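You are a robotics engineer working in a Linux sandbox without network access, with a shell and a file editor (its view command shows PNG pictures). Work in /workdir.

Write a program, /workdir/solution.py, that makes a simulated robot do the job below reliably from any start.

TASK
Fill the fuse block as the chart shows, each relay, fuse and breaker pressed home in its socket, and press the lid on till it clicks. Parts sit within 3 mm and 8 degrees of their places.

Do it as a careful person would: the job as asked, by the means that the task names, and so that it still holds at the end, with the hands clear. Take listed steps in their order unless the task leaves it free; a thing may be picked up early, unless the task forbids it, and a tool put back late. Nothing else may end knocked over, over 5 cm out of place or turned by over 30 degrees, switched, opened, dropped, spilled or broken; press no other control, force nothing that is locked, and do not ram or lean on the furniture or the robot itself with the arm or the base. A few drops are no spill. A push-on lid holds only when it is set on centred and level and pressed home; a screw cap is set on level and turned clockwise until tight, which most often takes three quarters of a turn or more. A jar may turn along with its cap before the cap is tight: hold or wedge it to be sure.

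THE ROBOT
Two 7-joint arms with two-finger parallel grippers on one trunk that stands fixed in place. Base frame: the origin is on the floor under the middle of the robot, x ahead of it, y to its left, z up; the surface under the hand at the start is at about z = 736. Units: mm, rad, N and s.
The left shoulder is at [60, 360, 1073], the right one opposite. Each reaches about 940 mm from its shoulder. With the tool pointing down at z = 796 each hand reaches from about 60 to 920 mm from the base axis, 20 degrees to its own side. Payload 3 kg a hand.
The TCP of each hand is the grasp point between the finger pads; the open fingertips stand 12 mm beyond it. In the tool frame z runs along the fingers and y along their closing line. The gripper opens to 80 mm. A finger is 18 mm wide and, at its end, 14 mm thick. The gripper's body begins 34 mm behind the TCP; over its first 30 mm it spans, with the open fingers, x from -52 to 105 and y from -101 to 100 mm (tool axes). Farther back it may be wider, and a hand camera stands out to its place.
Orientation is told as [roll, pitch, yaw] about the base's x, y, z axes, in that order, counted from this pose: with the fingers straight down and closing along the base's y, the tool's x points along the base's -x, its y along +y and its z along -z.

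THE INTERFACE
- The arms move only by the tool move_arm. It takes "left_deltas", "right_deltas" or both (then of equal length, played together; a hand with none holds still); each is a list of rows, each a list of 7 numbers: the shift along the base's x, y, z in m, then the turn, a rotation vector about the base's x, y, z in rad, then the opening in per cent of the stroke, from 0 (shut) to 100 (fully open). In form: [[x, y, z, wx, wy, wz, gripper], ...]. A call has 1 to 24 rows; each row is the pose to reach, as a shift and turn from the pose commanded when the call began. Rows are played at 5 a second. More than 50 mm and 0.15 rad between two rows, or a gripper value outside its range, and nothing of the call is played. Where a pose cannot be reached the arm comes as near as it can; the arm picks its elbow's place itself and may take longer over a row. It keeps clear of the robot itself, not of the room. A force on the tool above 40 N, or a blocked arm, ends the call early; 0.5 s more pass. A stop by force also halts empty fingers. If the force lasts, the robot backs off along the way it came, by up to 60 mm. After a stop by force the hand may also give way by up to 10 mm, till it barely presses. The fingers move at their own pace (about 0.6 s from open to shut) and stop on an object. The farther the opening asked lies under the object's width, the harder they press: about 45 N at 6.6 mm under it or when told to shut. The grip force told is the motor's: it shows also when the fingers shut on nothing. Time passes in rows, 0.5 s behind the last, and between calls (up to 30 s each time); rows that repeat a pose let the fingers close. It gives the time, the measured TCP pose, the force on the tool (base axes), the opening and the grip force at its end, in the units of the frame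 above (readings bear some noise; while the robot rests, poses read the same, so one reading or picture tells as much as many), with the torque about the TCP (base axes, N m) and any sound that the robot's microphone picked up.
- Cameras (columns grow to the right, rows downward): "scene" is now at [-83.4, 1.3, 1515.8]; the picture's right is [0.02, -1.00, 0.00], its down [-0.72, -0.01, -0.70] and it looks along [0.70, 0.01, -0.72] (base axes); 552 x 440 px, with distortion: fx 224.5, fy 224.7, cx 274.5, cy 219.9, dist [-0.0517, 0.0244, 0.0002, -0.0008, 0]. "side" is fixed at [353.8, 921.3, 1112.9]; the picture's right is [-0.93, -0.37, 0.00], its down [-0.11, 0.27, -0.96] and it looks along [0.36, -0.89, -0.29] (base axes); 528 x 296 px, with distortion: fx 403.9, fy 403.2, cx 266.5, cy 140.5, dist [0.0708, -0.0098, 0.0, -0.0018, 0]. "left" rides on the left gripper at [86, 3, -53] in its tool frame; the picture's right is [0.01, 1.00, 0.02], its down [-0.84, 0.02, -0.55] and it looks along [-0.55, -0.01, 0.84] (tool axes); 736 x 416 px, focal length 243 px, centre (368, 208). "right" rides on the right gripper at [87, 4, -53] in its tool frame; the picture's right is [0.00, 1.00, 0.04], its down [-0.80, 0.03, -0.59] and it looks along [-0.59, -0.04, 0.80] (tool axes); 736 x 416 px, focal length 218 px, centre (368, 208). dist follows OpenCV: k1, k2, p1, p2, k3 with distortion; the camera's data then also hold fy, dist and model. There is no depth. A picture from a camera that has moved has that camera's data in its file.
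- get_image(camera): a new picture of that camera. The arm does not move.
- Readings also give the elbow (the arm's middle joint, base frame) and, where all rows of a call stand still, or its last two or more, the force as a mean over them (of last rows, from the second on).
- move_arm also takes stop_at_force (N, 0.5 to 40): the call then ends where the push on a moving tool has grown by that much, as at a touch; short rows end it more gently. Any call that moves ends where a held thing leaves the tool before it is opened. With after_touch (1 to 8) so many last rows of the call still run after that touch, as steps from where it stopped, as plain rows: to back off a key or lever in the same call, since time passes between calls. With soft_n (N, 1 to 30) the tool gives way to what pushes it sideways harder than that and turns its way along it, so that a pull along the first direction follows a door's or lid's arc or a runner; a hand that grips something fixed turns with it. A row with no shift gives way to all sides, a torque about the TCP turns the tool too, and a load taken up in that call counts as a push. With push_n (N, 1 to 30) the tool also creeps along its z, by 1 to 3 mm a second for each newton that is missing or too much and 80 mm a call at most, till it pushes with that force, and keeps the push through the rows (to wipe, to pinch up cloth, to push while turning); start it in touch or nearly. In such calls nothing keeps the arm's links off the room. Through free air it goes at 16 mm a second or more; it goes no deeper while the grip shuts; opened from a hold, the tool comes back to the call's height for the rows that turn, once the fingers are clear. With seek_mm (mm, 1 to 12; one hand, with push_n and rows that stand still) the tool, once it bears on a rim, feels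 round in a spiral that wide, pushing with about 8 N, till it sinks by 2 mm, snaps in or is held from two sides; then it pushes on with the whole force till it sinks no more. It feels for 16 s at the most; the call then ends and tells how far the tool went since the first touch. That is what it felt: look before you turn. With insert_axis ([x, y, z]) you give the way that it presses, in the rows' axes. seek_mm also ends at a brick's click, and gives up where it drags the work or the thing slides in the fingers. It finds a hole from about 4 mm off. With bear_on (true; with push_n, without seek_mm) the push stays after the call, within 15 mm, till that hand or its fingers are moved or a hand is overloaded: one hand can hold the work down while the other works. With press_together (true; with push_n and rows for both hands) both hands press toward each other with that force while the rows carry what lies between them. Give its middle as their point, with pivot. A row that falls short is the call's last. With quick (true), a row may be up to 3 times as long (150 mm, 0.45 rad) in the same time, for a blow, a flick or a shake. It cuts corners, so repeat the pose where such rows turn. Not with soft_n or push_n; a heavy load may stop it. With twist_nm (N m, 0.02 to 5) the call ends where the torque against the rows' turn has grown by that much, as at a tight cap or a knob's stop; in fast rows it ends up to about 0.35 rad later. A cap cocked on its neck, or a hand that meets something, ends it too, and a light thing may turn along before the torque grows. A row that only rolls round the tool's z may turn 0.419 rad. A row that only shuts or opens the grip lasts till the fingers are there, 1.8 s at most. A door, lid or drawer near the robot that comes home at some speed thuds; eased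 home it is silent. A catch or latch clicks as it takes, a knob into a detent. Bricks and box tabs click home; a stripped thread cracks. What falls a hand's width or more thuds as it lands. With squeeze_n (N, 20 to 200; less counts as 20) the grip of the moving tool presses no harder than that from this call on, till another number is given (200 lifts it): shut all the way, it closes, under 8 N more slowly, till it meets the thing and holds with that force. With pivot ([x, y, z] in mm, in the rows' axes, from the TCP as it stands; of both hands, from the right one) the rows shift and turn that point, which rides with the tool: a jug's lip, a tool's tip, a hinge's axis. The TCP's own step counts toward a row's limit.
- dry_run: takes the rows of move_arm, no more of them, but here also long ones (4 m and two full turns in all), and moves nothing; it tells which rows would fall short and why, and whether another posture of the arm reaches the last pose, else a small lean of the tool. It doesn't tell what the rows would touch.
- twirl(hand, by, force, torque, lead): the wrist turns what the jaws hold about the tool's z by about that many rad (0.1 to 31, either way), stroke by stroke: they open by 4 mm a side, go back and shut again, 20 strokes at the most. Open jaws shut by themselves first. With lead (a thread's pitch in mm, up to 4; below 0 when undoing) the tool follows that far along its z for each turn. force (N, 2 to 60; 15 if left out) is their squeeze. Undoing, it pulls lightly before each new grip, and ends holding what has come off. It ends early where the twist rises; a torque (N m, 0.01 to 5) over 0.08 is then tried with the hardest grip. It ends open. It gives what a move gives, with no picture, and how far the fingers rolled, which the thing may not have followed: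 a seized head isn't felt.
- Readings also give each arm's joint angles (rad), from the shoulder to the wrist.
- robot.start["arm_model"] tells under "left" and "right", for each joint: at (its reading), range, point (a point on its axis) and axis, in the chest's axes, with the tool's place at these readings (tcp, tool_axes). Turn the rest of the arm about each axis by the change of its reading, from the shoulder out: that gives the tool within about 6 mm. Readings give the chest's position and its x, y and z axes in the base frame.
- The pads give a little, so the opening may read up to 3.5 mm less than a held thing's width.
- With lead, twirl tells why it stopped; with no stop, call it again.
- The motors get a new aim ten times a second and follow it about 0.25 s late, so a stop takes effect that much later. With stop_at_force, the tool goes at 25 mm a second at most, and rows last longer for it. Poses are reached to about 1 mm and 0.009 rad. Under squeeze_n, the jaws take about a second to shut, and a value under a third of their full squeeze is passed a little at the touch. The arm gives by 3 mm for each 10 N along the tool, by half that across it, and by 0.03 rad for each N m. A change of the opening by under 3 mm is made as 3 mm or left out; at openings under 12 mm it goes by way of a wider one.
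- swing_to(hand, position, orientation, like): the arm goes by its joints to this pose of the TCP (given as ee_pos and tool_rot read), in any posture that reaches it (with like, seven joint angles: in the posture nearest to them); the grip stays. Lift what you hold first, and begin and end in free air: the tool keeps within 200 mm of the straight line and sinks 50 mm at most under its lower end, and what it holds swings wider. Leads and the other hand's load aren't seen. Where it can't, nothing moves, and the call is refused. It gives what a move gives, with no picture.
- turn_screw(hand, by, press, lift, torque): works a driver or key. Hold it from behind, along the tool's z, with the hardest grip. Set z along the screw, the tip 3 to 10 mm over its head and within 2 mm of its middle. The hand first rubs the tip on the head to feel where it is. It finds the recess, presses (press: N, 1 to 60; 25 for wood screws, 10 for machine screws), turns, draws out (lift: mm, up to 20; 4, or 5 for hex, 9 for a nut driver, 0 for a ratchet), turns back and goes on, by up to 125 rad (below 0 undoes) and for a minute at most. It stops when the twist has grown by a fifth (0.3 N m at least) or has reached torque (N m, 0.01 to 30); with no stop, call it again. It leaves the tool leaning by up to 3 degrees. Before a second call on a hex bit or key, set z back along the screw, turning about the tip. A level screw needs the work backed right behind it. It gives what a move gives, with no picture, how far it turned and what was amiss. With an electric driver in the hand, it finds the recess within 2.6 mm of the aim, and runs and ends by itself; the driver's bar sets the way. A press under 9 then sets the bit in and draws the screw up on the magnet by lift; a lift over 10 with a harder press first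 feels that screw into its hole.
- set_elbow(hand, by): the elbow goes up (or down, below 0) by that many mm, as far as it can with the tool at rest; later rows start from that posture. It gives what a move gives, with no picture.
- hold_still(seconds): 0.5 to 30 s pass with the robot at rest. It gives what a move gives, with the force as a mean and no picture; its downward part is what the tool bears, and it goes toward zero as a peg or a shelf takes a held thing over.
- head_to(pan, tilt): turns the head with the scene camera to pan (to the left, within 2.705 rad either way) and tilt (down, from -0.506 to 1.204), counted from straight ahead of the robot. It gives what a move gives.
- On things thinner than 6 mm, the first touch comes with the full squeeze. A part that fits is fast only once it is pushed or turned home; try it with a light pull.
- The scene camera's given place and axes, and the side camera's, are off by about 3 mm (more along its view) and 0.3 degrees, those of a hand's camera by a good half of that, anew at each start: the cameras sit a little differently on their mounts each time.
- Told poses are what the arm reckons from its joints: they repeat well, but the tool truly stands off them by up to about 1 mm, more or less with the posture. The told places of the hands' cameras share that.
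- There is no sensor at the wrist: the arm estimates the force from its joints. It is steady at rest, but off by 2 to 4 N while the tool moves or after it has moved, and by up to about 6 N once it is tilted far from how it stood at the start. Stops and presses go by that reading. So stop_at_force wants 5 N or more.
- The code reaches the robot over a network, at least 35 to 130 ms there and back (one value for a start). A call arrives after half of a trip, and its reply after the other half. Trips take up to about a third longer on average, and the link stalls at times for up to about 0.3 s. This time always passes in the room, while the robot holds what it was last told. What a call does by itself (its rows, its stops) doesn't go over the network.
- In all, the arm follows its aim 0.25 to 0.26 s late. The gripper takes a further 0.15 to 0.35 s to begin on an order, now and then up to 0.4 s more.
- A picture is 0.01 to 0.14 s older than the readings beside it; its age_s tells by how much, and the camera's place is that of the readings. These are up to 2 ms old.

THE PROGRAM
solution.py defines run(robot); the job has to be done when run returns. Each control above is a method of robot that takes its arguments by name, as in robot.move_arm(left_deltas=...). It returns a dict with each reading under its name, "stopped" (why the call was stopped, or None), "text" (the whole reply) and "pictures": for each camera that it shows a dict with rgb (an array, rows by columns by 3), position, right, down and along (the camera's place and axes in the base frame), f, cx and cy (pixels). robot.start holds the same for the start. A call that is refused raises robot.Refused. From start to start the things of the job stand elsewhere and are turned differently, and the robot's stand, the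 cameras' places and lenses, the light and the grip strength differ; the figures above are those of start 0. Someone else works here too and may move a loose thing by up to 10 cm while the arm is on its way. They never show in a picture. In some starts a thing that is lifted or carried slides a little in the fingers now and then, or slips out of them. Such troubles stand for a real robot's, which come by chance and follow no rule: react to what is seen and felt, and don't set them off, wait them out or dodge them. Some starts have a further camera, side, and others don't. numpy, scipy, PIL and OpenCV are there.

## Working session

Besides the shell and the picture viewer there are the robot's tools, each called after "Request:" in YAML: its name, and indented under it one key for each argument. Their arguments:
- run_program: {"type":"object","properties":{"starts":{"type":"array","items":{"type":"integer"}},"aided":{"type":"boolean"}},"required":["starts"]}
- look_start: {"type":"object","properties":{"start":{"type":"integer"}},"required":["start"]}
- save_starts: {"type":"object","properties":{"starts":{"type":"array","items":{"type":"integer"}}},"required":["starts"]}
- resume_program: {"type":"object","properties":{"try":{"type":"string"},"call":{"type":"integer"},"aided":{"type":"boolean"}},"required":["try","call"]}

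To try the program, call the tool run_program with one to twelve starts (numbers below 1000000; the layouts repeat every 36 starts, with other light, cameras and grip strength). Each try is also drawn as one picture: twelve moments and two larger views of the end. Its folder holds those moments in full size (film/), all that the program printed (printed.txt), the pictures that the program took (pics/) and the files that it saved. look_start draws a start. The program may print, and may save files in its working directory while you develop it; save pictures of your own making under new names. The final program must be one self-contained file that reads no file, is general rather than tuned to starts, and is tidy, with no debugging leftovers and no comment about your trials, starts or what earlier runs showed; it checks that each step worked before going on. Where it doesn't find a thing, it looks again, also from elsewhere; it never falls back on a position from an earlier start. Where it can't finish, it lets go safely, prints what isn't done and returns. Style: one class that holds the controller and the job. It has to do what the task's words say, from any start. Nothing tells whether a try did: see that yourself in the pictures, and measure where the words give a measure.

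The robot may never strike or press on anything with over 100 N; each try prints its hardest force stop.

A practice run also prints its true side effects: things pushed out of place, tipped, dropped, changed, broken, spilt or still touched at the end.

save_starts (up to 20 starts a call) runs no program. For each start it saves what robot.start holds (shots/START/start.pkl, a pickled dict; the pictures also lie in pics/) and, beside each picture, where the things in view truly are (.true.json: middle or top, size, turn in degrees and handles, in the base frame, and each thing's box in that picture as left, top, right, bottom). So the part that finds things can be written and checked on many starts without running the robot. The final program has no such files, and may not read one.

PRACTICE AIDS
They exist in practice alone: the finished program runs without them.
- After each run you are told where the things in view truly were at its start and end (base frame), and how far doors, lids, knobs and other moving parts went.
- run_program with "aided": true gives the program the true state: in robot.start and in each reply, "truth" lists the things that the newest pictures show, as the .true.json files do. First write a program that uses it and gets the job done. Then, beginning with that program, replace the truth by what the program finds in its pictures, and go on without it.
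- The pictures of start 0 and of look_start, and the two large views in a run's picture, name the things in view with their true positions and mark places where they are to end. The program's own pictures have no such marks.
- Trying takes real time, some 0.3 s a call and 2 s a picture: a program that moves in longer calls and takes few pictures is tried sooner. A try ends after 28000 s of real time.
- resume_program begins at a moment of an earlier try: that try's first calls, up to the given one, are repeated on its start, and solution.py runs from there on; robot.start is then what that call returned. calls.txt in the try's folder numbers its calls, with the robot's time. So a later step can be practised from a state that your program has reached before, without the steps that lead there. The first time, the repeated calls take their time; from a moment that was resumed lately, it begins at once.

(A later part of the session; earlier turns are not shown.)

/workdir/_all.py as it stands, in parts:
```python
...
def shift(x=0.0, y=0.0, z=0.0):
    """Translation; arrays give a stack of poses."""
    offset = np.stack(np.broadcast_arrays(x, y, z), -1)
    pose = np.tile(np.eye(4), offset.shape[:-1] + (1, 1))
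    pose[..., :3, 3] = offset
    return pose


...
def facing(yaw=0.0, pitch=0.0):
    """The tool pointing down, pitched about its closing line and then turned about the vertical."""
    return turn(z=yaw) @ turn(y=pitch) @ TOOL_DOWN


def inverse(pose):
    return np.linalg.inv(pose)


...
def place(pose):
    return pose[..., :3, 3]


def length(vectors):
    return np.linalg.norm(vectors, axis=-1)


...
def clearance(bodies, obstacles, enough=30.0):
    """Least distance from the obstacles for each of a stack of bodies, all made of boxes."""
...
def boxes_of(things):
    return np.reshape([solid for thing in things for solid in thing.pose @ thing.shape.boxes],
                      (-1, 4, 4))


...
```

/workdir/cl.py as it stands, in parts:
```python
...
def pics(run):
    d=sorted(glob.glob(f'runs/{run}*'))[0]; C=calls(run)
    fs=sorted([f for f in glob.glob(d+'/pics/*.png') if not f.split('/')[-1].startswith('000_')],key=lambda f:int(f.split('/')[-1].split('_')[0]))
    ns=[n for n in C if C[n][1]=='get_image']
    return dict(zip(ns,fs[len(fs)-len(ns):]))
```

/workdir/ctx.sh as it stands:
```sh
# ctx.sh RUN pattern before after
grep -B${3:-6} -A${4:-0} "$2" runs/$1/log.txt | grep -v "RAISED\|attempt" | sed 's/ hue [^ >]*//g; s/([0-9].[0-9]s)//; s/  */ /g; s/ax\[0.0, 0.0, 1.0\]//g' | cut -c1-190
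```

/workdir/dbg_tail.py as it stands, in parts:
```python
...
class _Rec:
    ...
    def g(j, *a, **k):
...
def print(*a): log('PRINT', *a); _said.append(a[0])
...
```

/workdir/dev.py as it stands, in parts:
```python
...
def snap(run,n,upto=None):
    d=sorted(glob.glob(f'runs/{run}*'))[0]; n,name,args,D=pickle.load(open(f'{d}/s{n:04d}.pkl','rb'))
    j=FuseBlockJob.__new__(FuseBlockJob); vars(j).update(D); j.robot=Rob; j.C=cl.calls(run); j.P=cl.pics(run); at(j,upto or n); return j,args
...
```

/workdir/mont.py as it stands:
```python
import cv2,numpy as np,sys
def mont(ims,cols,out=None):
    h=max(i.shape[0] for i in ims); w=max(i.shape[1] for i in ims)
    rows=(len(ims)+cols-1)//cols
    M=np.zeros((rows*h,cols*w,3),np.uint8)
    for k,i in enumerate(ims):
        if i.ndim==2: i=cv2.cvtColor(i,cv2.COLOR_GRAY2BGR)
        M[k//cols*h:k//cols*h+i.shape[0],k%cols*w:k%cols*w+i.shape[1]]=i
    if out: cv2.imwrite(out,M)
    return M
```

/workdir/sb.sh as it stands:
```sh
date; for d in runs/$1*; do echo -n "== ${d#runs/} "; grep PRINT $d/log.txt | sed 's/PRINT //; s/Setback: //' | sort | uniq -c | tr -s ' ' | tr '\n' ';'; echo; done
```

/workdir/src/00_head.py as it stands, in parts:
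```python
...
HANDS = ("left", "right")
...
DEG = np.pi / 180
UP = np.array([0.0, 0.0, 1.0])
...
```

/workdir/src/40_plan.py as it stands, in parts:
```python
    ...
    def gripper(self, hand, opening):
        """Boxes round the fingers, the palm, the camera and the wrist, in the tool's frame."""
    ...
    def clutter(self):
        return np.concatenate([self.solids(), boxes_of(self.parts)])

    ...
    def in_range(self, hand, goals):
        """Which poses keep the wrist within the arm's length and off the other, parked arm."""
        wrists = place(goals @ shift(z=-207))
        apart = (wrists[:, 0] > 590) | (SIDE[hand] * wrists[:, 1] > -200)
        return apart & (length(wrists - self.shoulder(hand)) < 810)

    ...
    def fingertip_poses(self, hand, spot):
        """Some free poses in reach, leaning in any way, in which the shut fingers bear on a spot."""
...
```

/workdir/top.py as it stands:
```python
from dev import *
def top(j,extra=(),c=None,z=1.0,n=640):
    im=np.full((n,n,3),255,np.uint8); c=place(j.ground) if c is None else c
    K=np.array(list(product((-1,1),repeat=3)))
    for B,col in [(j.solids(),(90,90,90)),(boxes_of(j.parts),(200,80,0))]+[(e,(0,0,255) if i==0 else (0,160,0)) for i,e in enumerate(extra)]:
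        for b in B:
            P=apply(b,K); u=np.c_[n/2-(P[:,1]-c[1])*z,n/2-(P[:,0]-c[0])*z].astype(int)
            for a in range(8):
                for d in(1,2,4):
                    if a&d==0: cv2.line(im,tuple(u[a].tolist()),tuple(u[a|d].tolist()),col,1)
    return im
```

Request:
run_program:
  starts: [25,14,21,22,24,29,35,9]
  aided: true

```text
start 25: the program ran to its end; ended at 2201 s after 1096 calls; force stops 0; side effects: none; picture: runs/025_start25/film.png
truly, at the start (base frame, mm): large relay middle [748.0, 608.0, 753.0], turned -21.0 degrees; large relay middle [747.0, 459.0, 753.0], turned -8.0 degrees; large relay middle [487.0, 284.0, 753.0], turned -102.0 degrees; small relay middle [673.0, 560.0, 746.0], turned 101.0 degrees; small relay middle [537.0, 533.0, 765.0], turned -74.0 degrees; small relay middle [820.0, 262.0, 746.0], turned 141.0 degrees; small relay middle [739.0, 149.0, 746.0], turned -154.0 degrees; red fuse middle [543.0, 14.0, 742.0], turned -121.0 degrees; green fuse middle [460.0, 366.0, 742.0], turned -41.0 degrees; blue fuse middle [568.0, -45.0, 742.0], turned -104.0 degrees; yellow fuse middle [795.0, 150.0, 742.0], turned 177.0 degrees; orange fuse middle [777.0, 208.0, 742.0], turned -165.0 degrees; green fuse middle [704.0, -72.0, 762.0], turned 103.0 degrees; circuit breaker middle [441.0, 205.0, 744.0], turned -131.0 degrees; fuse block lid middle [835.0, 7.0, 768.0], turned -68.0 degrees
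truly, at the end (base frame, mm): large relay middle [593.0, 338.0, 790.0], turned -78.0 degrees; large relay middle [684.0, 357.0, 790.0], turned -79.0 degrees; large relay middle [638.0, 347.0, 790.0], turned -78.0 degrees; small relay middle [665.0, 301.0, 791.0], turned -78.0 degrees; small relay middle [633.0, 295.0, 791.0], turned -79.0 degrees; small relay middle [697.0, 307.0, 792.0], turned 102.0 degrees; small relay middle [600.0, 288.0, 792.0], turned -78.0 degrees; red fuse middle [708.0, 252.0, 788.0], turned 101.0 degrees; green fuse middle [676.0, 245.0, 788.0], turned 101.0 degrees; blue fuse middle [644.0, 239.0, 788.0], turned 101.0 degrees; circuit breaker middle [739.0, 331.0, 744.0], turned 8.0 degrees; yellow fuse middle [718.0, 202.0, 788.0], turned 101.0 degrees; orange fuse middle [686.0, 195.0, 788.0], turned -79.0 degrees; green fuse middle [654.0, 189.0, 788.0], turned 101.0 degrees; circuit breaker middle [612.0, 232.0, 791.0], turned 102.0 degrees; fuse block lid middle [410.0, 323.0, 768.0], turned -90.0 degrees
24 setbacks; Not in place:

start 14: the program ran to its end; ended at 1407 s after 727 calls; force stops 0; side effects: none; picture: runs/025_start14/film.png
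truly, at the start (base frame, mm): large relay middle [816.0, 365.0, 748.0], turned 161.0 degrees; large relay middle [811.0, 299.0, 748.0], turned -176.0 degrees; large relay middle [637.0, 186.0, 749.0], turned 104.0 degrees; small relay middle [457.0, 168.0, 742.0], turned -80.0 degrees; small relay middle [522.0, 270.0, 742.0], turned 107.0 degrees; small relay middle [730.0, 476.0, 742.0], turned 17.0 degrees; small relay middle [512.0, 190.0, 742.0], turned 80.0 degrees; red fuse middle [803.0, -92.0, 738.0], turned -158.0 degrees; green fuse middle [409.0, -5.0, 738.0], turned 115.0 degrees; blue fuse middle [653.0, -382.0, 738.0], turned -130.0 degrees; circuit breaker middle [735.0, -70.0, 739.0], turned 52.0 degrees; yellow fuse middle [478.0, 68.0, 738.0], turned 38.0 degrees; orange fuse middle [543.0, -373.0, 738.0], turned 47.0 degrees; green fuse middle [767.0, 35.0, 738.0], turned 141.0 degrees; circuit breaker middle [514.0, -200.0, 739.0], turned -129.0 degrees; fuse block lid middle [832.0, -312.0, 762.0], turned -10.0 degrees
truly, at the end (base frame, mm): large relay middle [601.0, 124.0, 784.0], turned -90.0 degrees; large relay middle [645.0, 124.0, 783.0], turned -90.0 degrees; large relay middle [688.0, 123.0, 784.0], turned -90.0 degrees; small relay middle [660.0, 76.0, 783.0], turned 90.0 degrees; small relay middle [629.0, 76.0, 784.0], turned 90.0 degrees; small relay middle [598.0, 76.0, 784.0], turned 90.0 degrees; small relay middle [690.0, 76.0, 784.0], turned 90.0 degrees; red fuse middle [690.0, 22.0, 780.0], turned 90.0 degrees; green fuse middle [629.0, -26.0, 781.0], turned 90.0 degrees; blue fuse middle [629.0, 22.0, 780.0], turned 90.0 degrees; circuit breaker middle [598.0, 23.0, 783.0], turned 90.0 degrees; yellow fuse middle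 [690.0, -25.0, 781.0], turned 90.0 degrees; orange fuse middle [660.0, -26.0, 781.0], turned 90.0 degrees; circuit breaker middle [598.0, -25.0, 783.0], turned 90.0 degrees; fuse block lid middle [644.0, 50.0, 795.0], turned -90.0 degrees
2 setbacks; The block is filled and its lid is on.

start 21: the program ran to its end; ended at 1405 s after 733 calls; force stops 0; side effects: none; picture: runs/025_start21/film.png
truly, at the start (base frame, mm): large relay middle [712.0, 364.0, 749.0], turned -26.0 degrees; large relay middle [765.0, 297.0, 749.0], turned 154.0 degrees; large relay middle [800.0, 199.0, 749.0], turned -33.0 degrees; small relay middle [418.0, 262.0, 742.0], turned 27.0 degrees; small relay middle [698.0, 243.0, 742.0], turned 165.0 degrees; small relay middle [537.0, 233.0, 742.0], turned 43.0 degrees; small relay middle [828.0, 9.0, 742.0], turned -111.0 degrees; red fuse middle [527.0, 4.0, 738.0], turned 51.0 degrees; green fuse middle [484.0, 56.0, 738.0], turned 123.0 degrees; blue fuse middle [576.0, -152.0, 738.0], turned -114.0 degrees; circuit breaker middle [480.0, 168.0, 740.0], turned -72.0 degrees; yellow fuse middle [775.0, -3.0, 738.0], turned 87.0 degrees; orange fuse middle [652.0, -266.0, 758.0], turned 9.0 degrees; green fuse middle [446.0, 18.0, 738.0], turned -93.0 degrees; circuit breaker middle [439.0, -204.0, 740.0], turned 174.0 degrees; fuse block lid middle [917.0, -223.0, 764.0], turned -13.0 degrees
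truly, at the end (base frame, mm): large relay middle [614.0, 166.0, 787.0], turned 97.0 degrees; large relay middle [660.0, 171.0, 786.0], turned -84.0 degrees; large relay middle [706.0, 176.0, 787.0], turned -84.0 degrees; small relay middle [617.0, 115.0, 787.0], turned 96.0 degrees; small relay middle [714.0, 126.0, 787.0], turned 96.0 degrees; small relay middle [682.0, 123.0, 787.0], turned 96.0 degrees; small relay middle [650.0, 119.0, 787.0], turned 96.0 degrees; red fuse middle [721.0, 70.0, 783.0], turned 96.0 degrees; green fuse middle [688.0, 66.0, 784.0], turned 96.0 degrees; blue fuse middle [656.0, 62.0, 783.0], turned 96.0 degrees; circuit breaker middle [623.0, 59.0, 787.0], turned 96.0 degrees; yellow fuse middle [727.0, 19.0, 784.0], turned 96.0 degrees; orange fuse middle [694.0, 16.0, 784.0], turned -84.0 degrees; green fuse middle [662.0, 12.0, 783.0], turned 96.0 degrees; circuit breaker middle [629.0, 8.0, 787.0], turned 96.0 degrees; fuse block lid middle [669.0, 93.0, 799.0], turned 96.0 degrees
0 setbacks; The block is filled and its lid is on.

start 22: the program ran to its end; ended at 1592 s after 847 calls; force stops 0; side effects: none; picture: runs/025_start22/film.png
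truly, at the start (base frame, mm): large relay middle [674.0, 254.0, 753.0], turned 10.0 degrees; large relay middle [688.0, 386.0, 753.0], turned 73.0 degrees; large relay middle [582.0, -5.0, 753.0], turned -74.0 degrees; small relay middle [746.0, 265.0, 746.0], turned -71.0 degrees; small relay middle [461.0, 397.0, 746.0], turned -77.0 degrees; small relay middle [454.0, 250.0, 746.0], turned -153.0 degrees; small relay middle [542.0, 99.0, 746.0], turned -129.0 degrees; red fuse middle [493.0, 5.0, 742.0], turned -58.0 degrees; green fuse middle [513.0, 178.0, 742.0], turned 8.0 degrees; blue fuse middle [771.0, 103.0, 742.0], turned 111.0 degrees; circuit breaker middle [753.0, -303.0, 743.0], turned -75.0 degrees; yellow fuse middle [575.0, -291.0, 742.0], turned 148.0 degrees; orange fuse middle [840.0, 64.0, 742.0], turned 19.0 degrees; green fuse middle [509.0, -94.0, 742.0], turned 163.0 degrees; circuit breaker middle [805.0, 137.0, 743.0], turned 157.0 degrees; fuse block lid middle [936.0, -159.0, 768.0], turned -147.0 degrees
truly, at the end (base frame, mm): large relay middle [704.0, 198.0, 790.0], turned -82.0 degrees; large relay middle [657.0, 191.0, 791.0], turned -82.0 degrees; large relay middle [610.0, 184.0, 790.0], turned -82.0 degrees; small relay middle [714.0, 147.0, 791.0], turned 98.0 degrees; small relay middle [615.0, 133.0, 792.0], turned 98.0 degrees; small relay middle [648.0, 137.0, 791.0], turned 98.0 degrees; small relay middle [681.0, 142.0, 791.0], turned 98.0 degrees; red fuse middle [723.0, 89.0, 788.0], turned 98.0 degrees; green fuse middle [690.0, 85.0, 788.0], turned 98.0 degrees; blue fuse middle [657.0, 80.0, 788.0], turned 98.0 degrees; circuit breaker middle [631.0, 24.0, 791.0], turned 98.0 degrees; yellow fuse middle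 [730.0, 38.0, 788.0], turned 98.0 degrees; orange fuse middle [697.0, 34.0, 788.0], turned 98.0 degrees; green fuse middle [664.0, 28.0, 789.0], turned 98.0 degrees; circuit breaker middle [624.0, 75.0, 791.0], turned 98.0 degrees; fuse block lid middle [669.0, 112.0, 803.0], turned 98.0 degrees
0 setbacks; The block is filled and its lid is on.

start 24: the program ran to its end; ended at 1787 s after 924 calls; force stops 1, the hardest at 40 N; side effects: none; picture: runs/025_start24/film.png
truly, at the start (base frame, mm): large relay middle [512.0, 90.0, 751.0], turned -170.0 degrees; large relay middle [706.0, 333.0, 751.0], turned 138.0 degrees; large relay middle [771.0, 77.0, 751.0], turned -171.0 degrees; small relay middle [724.0, 165.0, 744.0], turned 159.0 degrees; small relay middle [796.0, 233.0, 744.0], turned -104.0 degrees; small relay middle [788.0, 21.0, 744.0], turned 73.0 degrees; small relay middle [517.0, 162.0, 744.0], turned -30.0 degrees; red fuse middle [624.0, -182.0, 743.0], turned 153.0 degrees; green fuse middle [534.0, -48.0, 740.0], turned -16.0 degrees; blue fuse middle [476.0, -100.0, 740.0], turned -119.0 degrees; circuit breaker middle [447.0, -210.0, 742.0], turned -142.0 degrees; yellow fuse middle [486.0, -341.0, 740.0], turned -167.0 degrees; orange fuse middle [541.0, -376.0, 740.0], turned 158.0 degrees; green fuse middle [696.0, -219.0, 740.0], turned 60.0 degrees; circuit breaker middle [771.0, -46.0, 742.0], turned 49.0 degrees; fuse block lid middle [822.0, -365.0, 766.0], turned 108.0 degrees
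truly, at the end (base frame, mm): large relay middle [617.0, 30.0, 788.0], turned 89.0 degrees; large relay middle [663.0, 29.0, 788.0], turned 89.0 degrees; large relay middle [709.0, 28.0, 788.0], turned 89.0 degrees; small relay middle [678.0, -22.0, 789.0], turned 89.0 degrees; small relay middle [613.0, -20.0, 789.0], turned 89.0 degrees; small relay middle [710.0, -22.0, 788.0], turned 89.0 degrees; small relay middle [646.0, -20.0, 789.0], turned 89.0 degrees; red fuse middle [709.0, -79.0, 785.0], turned 89.0 degrees; green fuse middle [677.0, -78.0, 786.0], turned 89.0 degrees; blue fuse middle [644.0, -77.0, 785.0], turned 89.0 degrees; circuit breaker middle [612.0, -76.0, 788.0], turned 89.0 degrees; yellow fuse middle [708.0, -129.0, 785.0], turned 89.0 degrees; orange fuse middle [676.0, -129.0, 785.0], turned 89.0 degrees; green fuse middle [643.0, -128.0, 785.0], turned 89.0 degrees; circuit breaker middle [611.0, -127.0, 788.0], turned 89.0 degrees; fuse block lid middle [661.0, -48.0, 800.0], turned 89.0 degrees
0 setbacks; The block is filled and its lid is on.

start 29: the program ran to its end; ended at 1583 s after 864 calls; force stops 0; side effects: none; picture: runs/025_start29/film.png
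truly, at the start (base frame, mm): large relay middle [510.0, 209.0, 756.0], turned 150.0 degrees; large relay middle [728.0, 331.0, 756.0], turned -151.0 degrees; large relay middle [661.0, 326.0, 760.0], turned 95.0 degrees; small relay middle [709.0, 536.0, 750.0], turned -131.0 degrees; small relay middle [736.0, 404.0, 750.0], turned -38.0 degrees; small relay middle [800.0, 406.0, 750.0], turned 80.0 degrees; small relay middle [400.0, 323.0, 750.0], turned 131.0 degrees; red fuse middle [574.0, -156.0, 746.0], turned 67.0 degrees; green fuse middle [516.0, 39.0, 746.0], turned -76.0 degrees; blue fuse middle [548.0, 146.0, 746.0], turned -57.0 degrees; circuit breaker middle [469.0, -158.0, 748.0], turned -19.0 degrees; yellow fuse middle [622.0, 62.0, 746.0], turned 85.0 degrees; orange fuse middle [581.0, -228.0, 746.0], turned -35.0 degrees; green fuse middle [565.0, 76.0, 746.0], turned -11.0 degrees; circuit breaker middle [745.0, -242.0, 748.0], turned 173.0 degrees; fuse block lid middle [770.0, -53.0, 771.0], turned 93.0 degrees
truly, at the end (base frame, mm): large relay middle [669.0, 263.0, 792.0], turned -86.0 degrees; large relay middle [713.0, 266.0, 792.0], turned -86.0 degrees; large relay middle [624.0, 260.0, 792.0], turned -86.0 degrees; small relay middle [625.0, 211.0, 792.0], turned 94.0 degrees; small relay middle [720.0, 218.0, 793.0], turned 94.0 degrees; small relay middle [688.0, 216.0, 792.0], turned 94.0 degrees; small relay middle [657.0, 213.0, 793.0], turned 94.0 degrees; red fuse middle [723.0, 164.0, 789.0], turned 94.0 degrees; green fuse middle [664.0, 111.0, 790.0], turned 94.0 degrees; blue fuse middle [660.0, 159.0, 790.0], turned 94.0 degrees; circuit breaker middle [632.0, 108.0, 792.0], turned 94.0 degrees; yellow fuse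 middle [726.0, 115.0, 789.0], turned 94.0 degrees; orange fuse middle [695.0, 113.0, 789.0], turned 94.0 degrees; green fuse middle [692.0, 161.0, 790.0], turned 94.0 degrees; circuit breaker middle [629.0, 157.0, 792.0], turned 94.0 degrees; fuse block lid middle [674.0, 188.0, 804.0], turned 94.0 degrees
3 setbacks; The block is filled and its lid is on.

start 35: the program ran to its end; ended at 1567 s after 802 calls; force stops 0; side effects: none; picture: runs/025_start35/film.png
truly, at the start (base frame, mm): large relay middle [449.0, 275.0, 752.0], turned -150.0 degrees; large relay middle [593.0, -51.0, 752.0], turned -163.0 degrees; large relay middle [707.0, 208.0, 752.0], turned -40.0 degrees; small relay middle [567.0, 19.0, 746.0], turned 103.0 degrees; small relay middle [876.0, 83.0, 746.0], turned 3.0 degrees; small relay middle [709.0, 314.0, 746.0], turned -120.0 degrees; small relay middle [692.0, 409.0, 746.0], turned 49.0 degrees; red fuse middle [769.0, -349.0, 743.0], turned -163.0 degrees; green fuse middle [524.0, 58.0, 743.0], turned 125.0 degrees; blue fuse middle [523.0, -131.0, 743.0], turned -78.0 degrees; circuit breaker middle [543.0, 130.0, 744.0], turned -164.0 degrees; yellow fuse middle [677.0, -52.0, 744.0], turned -38.0 degrees; orange fuse middle [522.0, -242.0, 743.0], turned -17.0 degrees; green fuse middle [648.0, -328.0, 743.0], turned 103.0 degrees; circuit breaker middle [825.0, 57.0, 744.0], turned 67.0 degrees; fuse block lid middle [817.0, -131.0, 765.0], turned 105.0 degrees
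truly, at the end (base frame, mm): large relay middle [635.0, 142.0, 786.0], turned 95.0 degrees; large relay middle [676.0, 145.0, 785.0], turned -85.0 degrees; large relay middle [716.0, 149.0, 786.0], turned -85.0 degrees; small relay middle [723.0, 105.0, 785.0], turned 95.0 degrees; small relay middle [694.0, 102.0, 785.0], turned 95.0 degrees; small relay middle [666.0, 100.0, 785.0], turned 95.0 degrees; small relay middle [637.0, 98.0, 785.0], turned 95.0 degrees; red fuse middle [727.0, 55.0, 782.0], turned 95.0 degrees; green fuse middle [698.0, 53.0, 783.0], turned 95.0 degrees; blue fuse middle [670.0, 50.0, 783.0], turned 95.0 degrees; circuit breaker middle [645.0, 3.0, 785.0], turned 95.0 degrees; yellow fuse middle [731.0, 11.0, 783.0], turned 95.0 degrees; orange fuse middle [523.0, -241.0, 743.0], turned -18.0 degrees; green fuse middle [674.0, 5.0, 783.0], turned 95.0 degrees; circuit breaker middle [641.0, 47.0, 785.0], turned 95.0 degrees; fuse block lid middle [485.0, -275.0, 765.0], turned 89.0 degrees
1 setbacks; Not in place:

start 9: the program ran to its end; ended at 1380 s after 717 calls; force stops 0; side effects: none; picture: runs/025_start9/film.png
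truly, at the start (base frame, mm): large relay middle [471.0, 304.0, 755.0], turned -117.0 degrees; large relay middle [753.0, 244.0, 755.0], turned 141.0 degrees; large relay middle [613.0, 240.0, 755.0], turned -87.0 degrees; small relay middle [556.0, 405.0, 749.0], turned -88.0 degrees; small relay middle [516.0, 162.0, 749.0], turned -44.0 degrees; small relay middle [817.0, 170.0, 749.0], turned -45.0 degrees; small relay middle [659.0, 269.0, 749.0], turned -92.0 degrees; red fuse middle [579.0, 179.0, 745.0], turned -29.0 degrees; green fuse middle [805.0, 38.0, 745.0], turned 90.0 degrees; blue fuse middle [594.0, -269.0, 745.0], turned -42.0 degrees; circuit breaker middle [592.0, 3.0, 747.0], turned -29.0 degrees; yellow fuse middle [430.0, 93.0, 745.0], turned 76.0 degrees; orange fuse middle [494.0, -39.0, 745.0], turned -35.0 degrees; green fuse middle [471.0, 27.0, 745.0], turned 47.0 degrees; circuit breaker middle [499.0, 88.0, 747.0], turned 69.0 degrees; fuse block lid middle [854.0, -169.0, 768.0], turned -172.0 degrees
truly, at the end (base frame, mm): large relay middle [637.0, 183.0, 788.0], turned -92.0 degrees; large relay middle [719.0, 180.0, 787.0], turned -92.0 degrees; large relay middle [678.0, 181.0, 788.0], turned -92.0 degrees; small relay middle [633.0, 138.0, 788.0], turned 89.0 degrees; small relay middle [662.0, 137.0, 788.0], turned 88.0 degrees; small relay middle [691.0, 136.0, 788.0], turned 88.0 degrees; small relay middle [720.0, 135.0, 789.0], turned 88.0 degrees; red fuse middle [718.0, 84.0, 786.0], turned 88.0 degrees; green fuse middle [689.0, 85.0, 785.0], turned 88.0 degrees; blue fuse middle [660.0, 86.0, 785.0], turned 88.0 degrees; circuit breaker middle [631.0, 87.0, 788.0], turned 88.0 degrees; yellow fuse middle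 [716.0, 40.0, 786.0], turned 88.0 degrees; orange fuse middle [687.0, 40.0, 785.0], turned 88.0 degrees; green fuse middle [659.0, 42.0, 785.0], turned 88.0 degrees; circuit breaker middle [630.0, 42.0, 788.0], turned 89.0 degrees; fuse block lid middle [675.0, 112.0, 799.0], turned -92.0 degrees
0 setbacks; The block is filled and its lid is on.
```

```bash
cd /workdir && bash sb.sh 025; grep -n "survey" runs/025_start35/log.txt | head; grep -A22 -m1 "find_lid" runs/025_start35/log.txt | sed 's/  */ /g' | cut -c1-160
```

```text
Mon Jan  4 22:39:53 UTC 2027
== 025_start14  1 The block is filled and its lid is on.; 1 the fuse slipped out of the right hand.; 1 the lid slipped out of the right hand.;
== 025_start21  1 The block is filled and its lid is on.;
== 025_start22  1 The block is filled and its lid is on.;
== 025_start24  1 The block is filled and its lid is on.;
== 025_start25  1 Giving up: not every part could be found and fitted.; 1 Not in place: breaker, lid; 18 the breaker cannot be reached.; 1 the large relay slipped out of the left hand.; 2 the small relay slipped out of the left hand.; 2 the small relay slipped out of the right hand.;
== 025_start29  1 The block is filled and its lid is on.; 1 the breaker slipped out of the left hand.; 1 the breaker slipped out of the right hand.; 1 the fuse slipped out of the left hand.;
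== 025_start35  1 Giving up: not every part could be found and fitted.; 1 Not in place: fuse, lid;
== 025_start9  1 The block is filled and its lid is on.;
11:    78 #48  survey 250 0
323:  1223 #650  survey 300 0
339:  1313 #693  survey 200 40
364:  1395 #736  survey 220 -50
371:  1432 #757  survey 280 70
377:  1491 #779  survey 180 -20
 116 #69 find_lid [<n=6>, <n=10>, <n=14> +17] -> <lid [ 817. -130.3 759.2] ax[0.0, 0.0, 1.0] score=0.57> (0.4s)
 <lid [ 817. -130.3 759.2] ax[0.0, 0.0, 1.0] score=0.57>
 <fuse [ 767. -343. 743.] ax[-0.29, 0.95, 0.05] hue 1/0.66 score=0.83>
 <fuse [ 516.7 -132.7 743. ] ax[-0.98, -0.2, 0.05] hue -138/0.57 score=0.78>
 <fuse [ 654.3 -326.4 743. ] ax[0.97, 0.24, 0.05] hue 126/0.48 score=0.76>
 <large relay [598.3 -49.5 752.3] ax[0.95, 0.31, 0.0] hue 21/0.07 score=0.74>
 <small relay [571.6 19.7 746.2] ax[0.97, 0.24, 0.0] hue -131/0.02 score=0.72>
 <fuse [673.3 -57.3 743. ] ax[-0.63, -0.78, 0.05] hue 55/0.71 score=0.68>
 <small relay [705. 316.6 746.2] ax[-0.86, 0.5, 0.0] hue -131/0.02 score=0.65>
 <fuse [529.2 62. 743. ] ax[0.83, 0.56, 0.05] hue 131/0.46 score=0.65>
 <small relay [876.6 78.7 746.2] ax[0.06, -1.0, 0.0] hue -121/0.02 score=0.61>
 <large relay [703.4 211.9 752.3] ax[-0.78, 0.63, 0.0] hue 18/0.08 score=0.61>
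 <small relay [695.3 406.8 746.2] ax[0.76, -0.65, 0.0] hue -127/0.03 score=0.59>
 <large relay [453.2 277.4 752.3] ax[0.86, 0.51, 0.0] hue 20/0.08 score=0.55>
 <breaker [830.2 55.7 744.3] ax[0.93, -0.38, -0.02] hue 23/0.06 score=0.50>
 <breaker [542.1 135.8 744.3] ax[-0.26, 0.97, -0.02] hue -90/0.00 score=0.36>
 <fuse [738.7 -20. 749.5] ax[0.0, 0.0, -1.0] hue 35/0.54 score=0.35>
 78 #48 attempt -> True (26.9s)
 116 #69 attempt <large relay [703.4 211.9 752.3] ax[-0.78, 0.63, 0.0] hue 18/0.08 score=0.61>
 116 #69 inspect [703.4 211.9 752.3] 155 50 -> [<large relay [703.4 211.6 752.3] ax[-0.76, 0.65, 0.0] hue 16/0.06 score=0.71>] (2.9s)
 ~large relay d=[0. 0.5 0.3] tilt 90
 150 #74 advance <large relay [703.4 211.6 752.3] ax[-0.76, 0.65, 0.0] hue 16/0.06 score=0.71> <large relay [716.6 149.3 790. ] ax[0.0, 0.0, 1.0] hue 46/0.04>
 150 #74 slide <large relay [703.4 211.6 752.3] ax[-0.76, 0.65, 0.0] hue 16/0.06 score=0.71> <left [704.5 211.1 777.1] z[0.02, -0.01, -1.0] slide[65.5 46. 0. ] 
```

```bash
cd /workdir && grep "advance\|PRINT\|slide" runs/025_start25/log.txt | grep -v RAISED | sed 's/ hue [^ >]*//g; s/  */ /g; s/ax\[0.0, 0.0, 1.0\]//g' | cut -c1-150 | head -70
```

```text
 159 #74 advance <small relay [736.6 154.2 746.4] ax[-0.43, 0.9, 0.0] score=0.71> <small relay [696.2 307.9 796.1] >
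 196 #92 advance <small relay [ 535. -200. 746.4] ax[-1.0, -0.0, 0.0] score=0.79> <small relay [696.2 307.9 796.1] >
PRINT Setback: the small relay slipped out of the left hand.
 260 #124 advance <small relay [676.9 348.7 790.8] ax[-0.78, 0.62, 0.0] score=0.62> <small relay [696.2 307.9 796.1] >
 297 #141 advance <breaker [739.6 324.8 744.3] ax[0.15, -0.99, -0.02] score=0.73> <breaker [611.5 232.4 796.9] >
PRINT Setback: the breaker cannot be reached.
 303 #146 advance <fuse [778.6 201.7 742.7] ax[0.27, -0.96, 0.05] score=0.81> <fuse [685.8 195.9 794.4] >
 303 #146 slide <fuse [778.6 201.7 742.7] ax[0.27, -0.96, 0.05] score=0.81> <left [779.9 202.3 758.7] z[0.02, 0.01, -1.0] slide[23.7 -7.9 0. ] purpose
 321 #156 advance <fuse [795.3 156.7 742.7] ax[0.06, 1.0, 0.05] score=0.83> <fuse [717.8 202.5 794.4] >
 350 #173 advance <fuse [460.2 75. 742.7] ax[1.0, 0.01, 0.05] score=0.86> <fuse [717.8 202.5 794.4] >
 416 #208 advance <large relay [741.3 460.1 753.3] ax[-0.99, 0.15, 0.0] score=0.66> <large relay [683.5 357. 796.1] >
PRINT Setback: the large relay slipped out of the left hand.
 441 #222 advance <large relay [417.7 63.4 753.3] ax[-0.09, 1.0, 0.0] score=0.69> <large relay [683.5 357. 796.1] >
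 504 #257 advance <large relay [488.2 290. 753.3] ax[0.21, 0.98, 0.0] score=0.69> <large relay [638. 347.7 796.1] >
 534 #274 advance <large relay [435.8 74.4 753.3] ax[1.0, -0.01, 0.0] score=0.72> <large relay [638. 347.7 796.1] >
 602 #309 advance <small relay [823.6 266.3 746.4] ax[0.63, 0.77, 0.0] score=0.73> <small relay [696.2 307.9 796.1] >
 631 #326 advance <small relay [434.6 75.2 746.4] ax[1.0, 0.0, 0.0] score=0.72> <small relay [696.2 307.9 796.1] >
 698 #361 advance <fuse [455.9 360.9 742.7] ax[-0.66, -0.75, 0.05] score=0.87> <fuse [675.6 245.5 794.4] >
 727 #378 advance <fuse [435.2 74.9 742.7] ax[-1.0, -0.01, 0.05] score=0.89> <fuse [675.6 245.5 794.4] >
 789 #413 advance <breaker [436.3 209.7 744.3] ax[-0.76, 0.65, -0.02] score=0.71> <breaker [611.5 232.4 796.9] >
 847 #444 advance <fuse [537.4 17.3 742.7] ax[-0.86, 0.51, 0.05] score=0.86> <fuse [707.7 252.1 794.4] >
 906 #475 advance <small relay [678.1 561.3 746.4] ax[0.98, 0.19, 0.0] score=0.79> <small relay [664.2 301.4 796.1] >
PRINT Setback: the small relay slipped out of the left hand.
 928 #487 advance <small relay [565.5 83.7 746.4] ax[0.63, -0.77, 0.0] score=0.69> <small relay [664.2 301.4 796.1] >
 956 #504 advance <small relay [460.8 125.3 746.4] ax[1.0, 0.01, 0.0] score=0.74> <small relay [664.2 301.4 796.1] >
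 1024 #540 advance <small relay [536.7 533.2 770.8]  score=0.74> <small relay [632.1 294.8 796.1] >
 1070 #565 advance <fuse [561.4 -43. 742.7] ax[-0.97, 0.24, 0.05] score=0.89> <fuse [643.6 239. 794.4] >
 1098 #582 advance <fuse [485.5 -23.2 742.7] ax[-1.0, 0.03, 0.05] score=0.87> <fuse [643.6 239. 794.4] >
 1150 #612 advance <large relay [742.7 610.3 753.3] ax[-0.93, 0.37, 0.0] score=0.68> <large relay [592.5 338.4 796.1] >
 1190 #630 advance <large relay [484.2 -23.6 753.3] ax[1.0, -0.0, 0.0] score=0.70> <large relay [592.5 338.4 796.1] >
 1256 #664 advance <breaker [739.5 324.7 744.3] ax[0.14, -0.99, -0.02] score=0.71> <breaker [621.7 182.8 796.9] >
PRINT Setback: the breaker cannot be reached.
 1268 #670 advance <small relay [ 509.8 -199.8 746.4] ax[-1.0, -0.01, 0.0] score=0.81> <small relay [600.1 288.3 796.1] >
PRINT Setback: the small relay slipped out of the right hand.
 1292 #684 advance <small relay [563.5 -14.5 750.6] ax[-0.04, -1.0, 0.0] score=0.69> <small relay [600.1 288.3 796.1] >
PRINT Setback: the small relay slipped out of the right hand.
 1339 #708 advance <small relay [ 499.6 -123.3 746.4] ax[-0.91, -0.41, 0.0] score=0.79> <small relay [600.1 288.3 796.1] >
 1405 #745 advance <fuse [801.5 194.7 742.7] ax[0.27, -0.96, 0.05] score=0.85> <fuse [685.8 195.9 794.4] >
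 1437 #762 advance <fuse [485.1 0.1 742.7] ax[1.0, 0.0, 0.05] score=0.86> <fuse [685.8 195.9 794.4] >
 1505 #797 advance <fuse [703.9 -71.9 769.1]  score=0.55> <fuse [653.7 189.4 794.4] >
 1569 #840 advance <breaker [739.4 324.9 744.3] ax[0.14, -0.99, -0.02] score=0.61> <breaker [621.7 182.8 796.9] >
PRINT Setback: the breaker cannot be reached.
 1680 #887 advance <breaker [739.5 324.8 744.3] ax[0.14, -0.99, -0.02] score=0.62> <breaker [621.7 182.8 796.9] >
PRINT Setback: the breaker cannot be reached.
 1692 #892 advance <breaker [739.5 324.9 744.3] ax[0.13, -0.99, -0.02] score=0.59> <breaker [621.7 182.8 796.9] >
PRINT Setback: the breaker cannot be reached.
 1702 #897 advance <breaker [739.6 324.8 744.3] ax[0.15, -0.99, -0.02] score=0.61> <breaker [621.7 182.8 796.9] >
PRINT Setback: the breaker cannot be reached.
 1787 #928 advance <breaker [739.6 324.8 744.3] ax[0.15, -0.99, -0.02] score=0.62> <breaker [621.7 182.8 796.9] >
PRINT Setback: the breaker cannot be reached.
 1799 #933 advance <breaker [739.5 324.8 744.3] ax[0.15, -0.99, -0.02] score=0.60> <breaker [621.7 182.8 796.9] >
PRINT Setback: the breaker cannot be reached.
 1808 #938 advance <breaker [739.2 324.7 744.3] ax[0.14, -0.99, -0.02] score=0.61> <breaker [621.7 182.8 796.9] >
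PRINT Setback: the breaker cannot be reached.
 1915 #981 advance <breaker [739.5 325. 744.3] ax[0.14, -0.99, -0.02] score=0.64> <breaker [621.7 182.8 796.9] >
PRINT Setback: the breaker cannot be reached.
 1926 #986 advance <breaker [739.6 324.9 744.3] ax[0.15, -0.99, -0.02] score=0.60> <breaker [621.7 182.8 796.9] >
PRINT Setback: the breaker cannot be reached.
 1936 #991 advance <breaker [739.4 324.7 744.3] ax[0.14, -0.99, -0.02] score=0.60> <breaker [621.7 182.8 796.9] >
PRINT Setback: the breaker cannot be reached.
 2010 #1018 advance <breaker [739.6 324.7 744.3] ax[0.15, -0.99, -0.02] score=0.66> <breaker [621.7 182.8 796.9] >
PRINT Setback: the breaker cannot be reached.
 2019 #1023 advance <breaker [739.3 324.7 744.3] ax[0.14, -0.99, -0.02] score=0.70> <breaker [621.7 182.8 796.9] >
PRINT Setback: the breaker cannot be reached.
 2028 #1028 advance <breaker [739.2 324.7 744.3] ax[0.14, -0.99, -0.02] score=0.74> <breaker [621.7 182.8 796.9] >
PRINT Setback: the breaker cannot be reached.
 2114 #1059 advance <lid [835.2 7.4 761.1]  score=0.61> <lid [653.7 271.2 796.4] >
 2170 #1084 advance <breaker [739.8 324.9 744.3] ax[0.15, -0.99, -0.02] score=0.62> <breaker [621.7 182.8 796.9] >
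PRINT Setback: the breaker cannot be reached.
 2182 #1089 advance <breaker [739.6 324.8 744.3] ax[0.15, -0.99, -0.02] score=0.61> <breaker [621.7 182.8 796.9] >
```

```bash
cd /workdir && cat dev.py | head -60; ls runs/025_start25/ | head -20; ls runs/025_start25/pics | sed -n 20,50p | tr '\n' ' '; ls runs/025_start25/film
```

```text
import os; os.environ['OMP_NUM_THREADS']=os.environ['OPENBLAS_NUM_THREADS']='1'
import pickle,time,sys,ds,glob
_s=''.join(open(f).read() for f in sorted(glob.glob('src/*.py')))
if not os.path.exists('_all.py') or open('_all.py').read()!=_s: open('_all.py','w').write(_s)
from _all import *
from mont import mont
np.set_printoptions(precision=2,suppress=True,linewidth=200); cv2.setNumThreads(1)
def setup(s):
    log,truth,_=ds.load(s); log=[e for e in log if e[1]!='scene']
    class R: start=pickle.load(open(f'shots/{s}/start.pkl','rb'))
    j=FuseBlockJob(R); V=[]
    for e in log: j.state=e[2]; V.append(j.make_view(e[1],e[3])); V[-1].tag=e[0]
    j.calibrate([v for v in V if v.tag=='cal'])
    for v in V: j.correct(v); develop(v,j.neutral[v.hand])
    return j,V,truth
def kind(t): return [n for n in('lid','chart',*PARTS) if n in t['name']][0]
def crop(v,shape,T,n=90,z=2.5,c=None):
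    u=project(v,place(T) if c is None else c); im=cv2.resize(cv2.getRectSubPix(v.rgb[:,:,::-1].copy(),(n,n),tuple(np.clip(u,0,(735,415)))),None,fx=z,fy=z,interpolation=cv2.INTER_CUBIC)
    if shape is not None:
        m=len(shape.steps); eye=place(inverse(T)@v.camera); P=shape.points[:m]
        vis=(((eye-P)*shape.faces[0]).sum(1)>0)|(((eye-P)*shape.faces[1]).sum(1)>0); vis&=shape.on_body[:m]|~hidden(eye[None],P,shape.boxes[:1])
        for a,b in zip(*[((project(v,apply(T,(P+s*shape.steps)[vis]))-u)*z+n*z/2-.5)*16 for s in(-.3,.3)]): cv2.line(im,tuple(a.astype(int).tolist()),tuple(b.astype(int).tolist()),(255,0,255),1,cv2.LINE_AA,4)
    return im
import cl
class Rob:
    class Refused(Exception): pass
def snap(run,n,upto=None):
    d=sorted(glob.glob(f'runs/{run}*'))[0]; n,name,args,D=pickle.load(open(f'{d}/s{n:04d}.pkl','rb'))
    j=FuseBlockJob.__new__(FuseBlockJob); vars(j).update(D); j.robot=Rob; j.C=cl.calls(run); j.P=cl.pics(run); at(j,upto or n); return j,args
def at(j,n):
    while j.C[n][1]=='get_image': n-=1
    j.state=j.C[n][3]
def view(j,n):
    at(j,n); h=j.C[n][2]['camera']; p=dict(j.C[n][3]['pictures'][h]); p['rgb']=cv2.imread(j.P[n])[:,:,::-1].copy(); v=j.make_view(h,p); v.n=n; return v
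calls.pkl
calls.txt
film
film.png
log.txt
o0074_i.jpg
o0092_i.jpg
o0116_i.jpg
o0120_i.jpg
o0124_i.jpg
o0141_i.jpg
o0146_i.jpg
o0156_i.jpg
o0173_i.jpg
o0208_i.jpg
o0222_i.jpg
o0257_i.jpg
o0274_i.jpg
o0309_i.jpg
o0326_i.jpg
017_left.png 019_left.json 019_left.png 021_left.json 021_left.png 024_left.json 024_left.png 026_left.json 026_left.png 030_right.json 030_right.png 032_right.json 032_right.png 034_right.json 034_right.png 037_right.json 037_right.png 039_right.json 039_right.png 042_right.json 042_right.png 044_right.json 044_right.png 047_right.json 047_right.png 049_right.json 049_right.png 051_right.json 051_right.png 054_right.json 054_right.png 00_0s.png
01_51s.png
02_109s.png
03_220s.png
04_352s.png
05_544s.png
06_744s.png
07_1019s.png
08_1261s.png
09_1551s.png
10_1826s.png
11_2201s.png
```

```bash
cd /workdir && cat > t20.py <<'E'
from dev import *
P=cl.pics('025_start25'); ks=sorted(P)
a=[k for k in ks if 136<=k<=141][:2]
Q=cl.pics('025_start35'); print(a,[k for k in sorted(Q) if 48<k<70])
b=[k for k in sorted(Q) if 48<k<70][5:7]
im=np.vstack([np.hstack([cv2.imread(P[k]) for k in a]),np.hstack([cv2.imread(Q[k]) for k in b])])
cv2.imwrite('v/a.png',im)
E
python t20.py
```

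```text
[139, 141] [50, 52, 54, 56, 58, 61, 63, 65, 67, 69]
```

View /workdir/v/a.png

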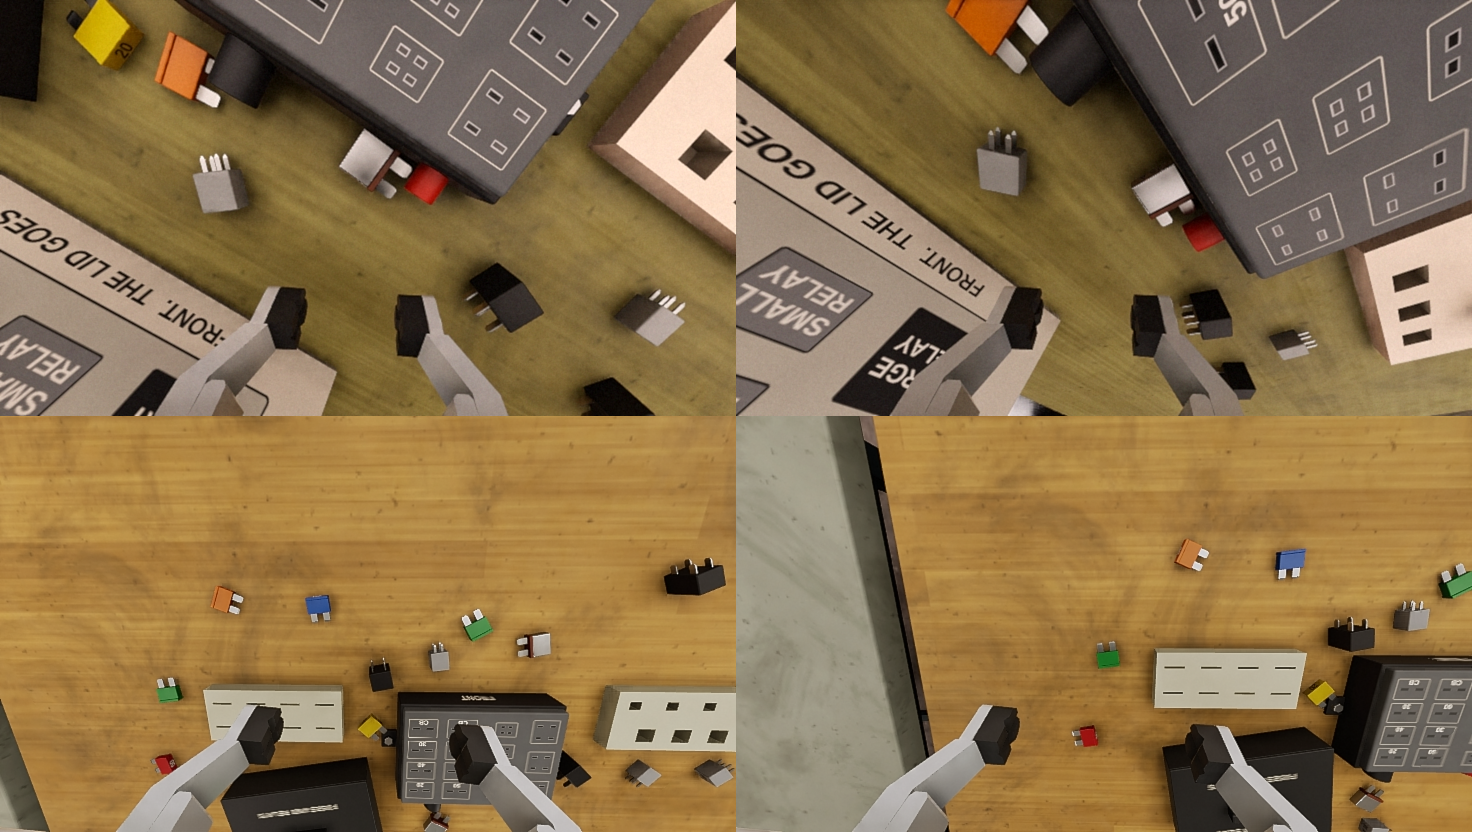

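```bash
cd /workdir && cat t16.py; ls runs/025_start25/s0*.pkl | head -8; ls runs/025_start35/s00*.pkl; cat > t21.py <<'E'
from dev import *
for n in (int(sorted(glob.glob('runs/025_start25/s013*.pkl'))[-1][-8:-4]), int(sorted(glob.glob('runs/025_start25/s088*.pkl'))[-1][-8:-4])):
    j,a=snap('025_start25',n)
    th=a[0]; print(n,th.shape.name,place(th.pose),place(inverse(j.ground)@th.pose)/j.scale,j.scale)
    j.parts=[p for p in j.parts if p is not th]
    own=boxes_of([th]); top = 1 / np.abs(inverse(own[0])[:3, 2]).max(); spot=place(th.pose)+top*UP
    for h in HANDS:
        t=j.fingertip_poses(h,spot); print(h,len(t))
    print('gaps',[round(clearance(own[None],b[None],60)[0],1) for b in j.fixtures])
E
python t21.py
```

```text
from top import *
for run,n in (('020_start33',765),('019_start7',439),('019_start8',260),('019_start34',278)):
  j,_=snap(run,n); A=list(j.parts)
  for t in [p for p in A if min(length((place(p.pose)-j.shoulder(h))[:2]) for h in HANDS)>850]:
    A=j.parts=[p for p in A if p is not t]; s=j.socket_for(t); s.grips=j.seating_grips(s)
    for k in range(4):
        t0=time.time(); w=j.plan_pick(t,s) or j.plan_slide(t,s)
        print(run,t.shape.name,place(t.pose),w and (w.purpose,w.hand,w.goal[:3,2],hasattr(w,'slide') and place(w.slide)),round(time.time()-t0,1))
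        if w and w.purpose!='slide': break
        j.setbacks.append(place(t.pose))
        if w: t=Record(**{**vars(t),'pose':w.slide@t.pose})
runs/025_start25/s0000.pkl
runs/025_start25/s0043.pkl
runs/025_start25/s0048.pkl
runs/025_start25/s0069.pkl
runs/025_start25/s0087.pkl
runs/025_start25/s0112.pkl
runs/025_start25/s0120.pkl
runs/025_start25/s0137.pkl
runs/025_start35/s0000.pkl
runs/025_start35/s0043.pkl
runs/025_start35/s0048.pkl
runs/025_start35/s0069.pkl
runs/025_start35/s0080.pkl
runs/025_start35/s0097.pkl
137 breaker [739.33 325.17 744.27] [89.78 33.81  5.25] 1.0554316874144412
left 0
right 0
gaps [np.float64(2.1), np.float64(60.0), np.float64(60.0), np.float64(-0.4), np.float64(60.0), np.float64(60.0), np.float64(60.0), np.float64(60.0)]
888 breaker [739.53 324.76 744.27] [89.89 33.39  5.25] 1.0554316874144412
left 0
right 0
gaps [np.float64(2.1), np.float64(60.0), np.float64(60.0), np.float64(0.1), np.float64(60.0), np.float64(60.0), np.float64(60.0), np.float64(60.0)]
```

```bash
cd /workdir && cat > t21.py <<'E'
from dev import *
for n in (137,888):
    j,a=snap('025_start25',n)
    th=a[0]
    print(len(j.parts)); j.parts=[p for p in j.parts if p is not th]; print(len(j.parts),[(p.shape.name,place(p.pose)) for p in j.parts if length(place(p.pose)-place(th.pose))<90])
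    own=boxes_of([th]); top = 1 / np.abs(inverse(own[0])[:3, 2]).max(); spot=place(th.pose)+top*UP
    C=j.clutter()
    for yaw in (12,192):
        T=shift(*spot)@facing(yaw*DEG)@shift(z=-12)
        G=T@j.gripper('left',0)
        M=np.array([[clearance(g[None,None],c[None],60)[0] for c in C] for g in G])
        print(yaw,M.min(1),M.argmin(1),len(j.fixtures), j.in_range('left',T[None]))
E
python t21.py
```

```text
16
15 [('small relay', array([736.44, 322.81, 762.16]))]
12 [-13.43  -1.91 -10.31  -1.91  12.28  28.28  26.28  26.08  60.  ] [26 26 26 26  0  0  0  0  0] 8 [ True]
192 [-10.31  -1.91 -13.43  -1.91  12.28  28.28  26.28  26.08  60.  ] [26 26 26 26  0  0  0  0  0] 8 [ True]
1
0 []
12 [ 8.82  8.82  8.71  7.17 11.43  2.11 26.28 -0.09 52.11] [0 0 0 3 8 8 0 8 8] 8 [ True]
192 [ 8.71  7.17  8.82  8.82 11.43  2.11  0.11 26.08 52.11] [ 0  3  0  0  8  8 23  0  8] 8 [ True]
```

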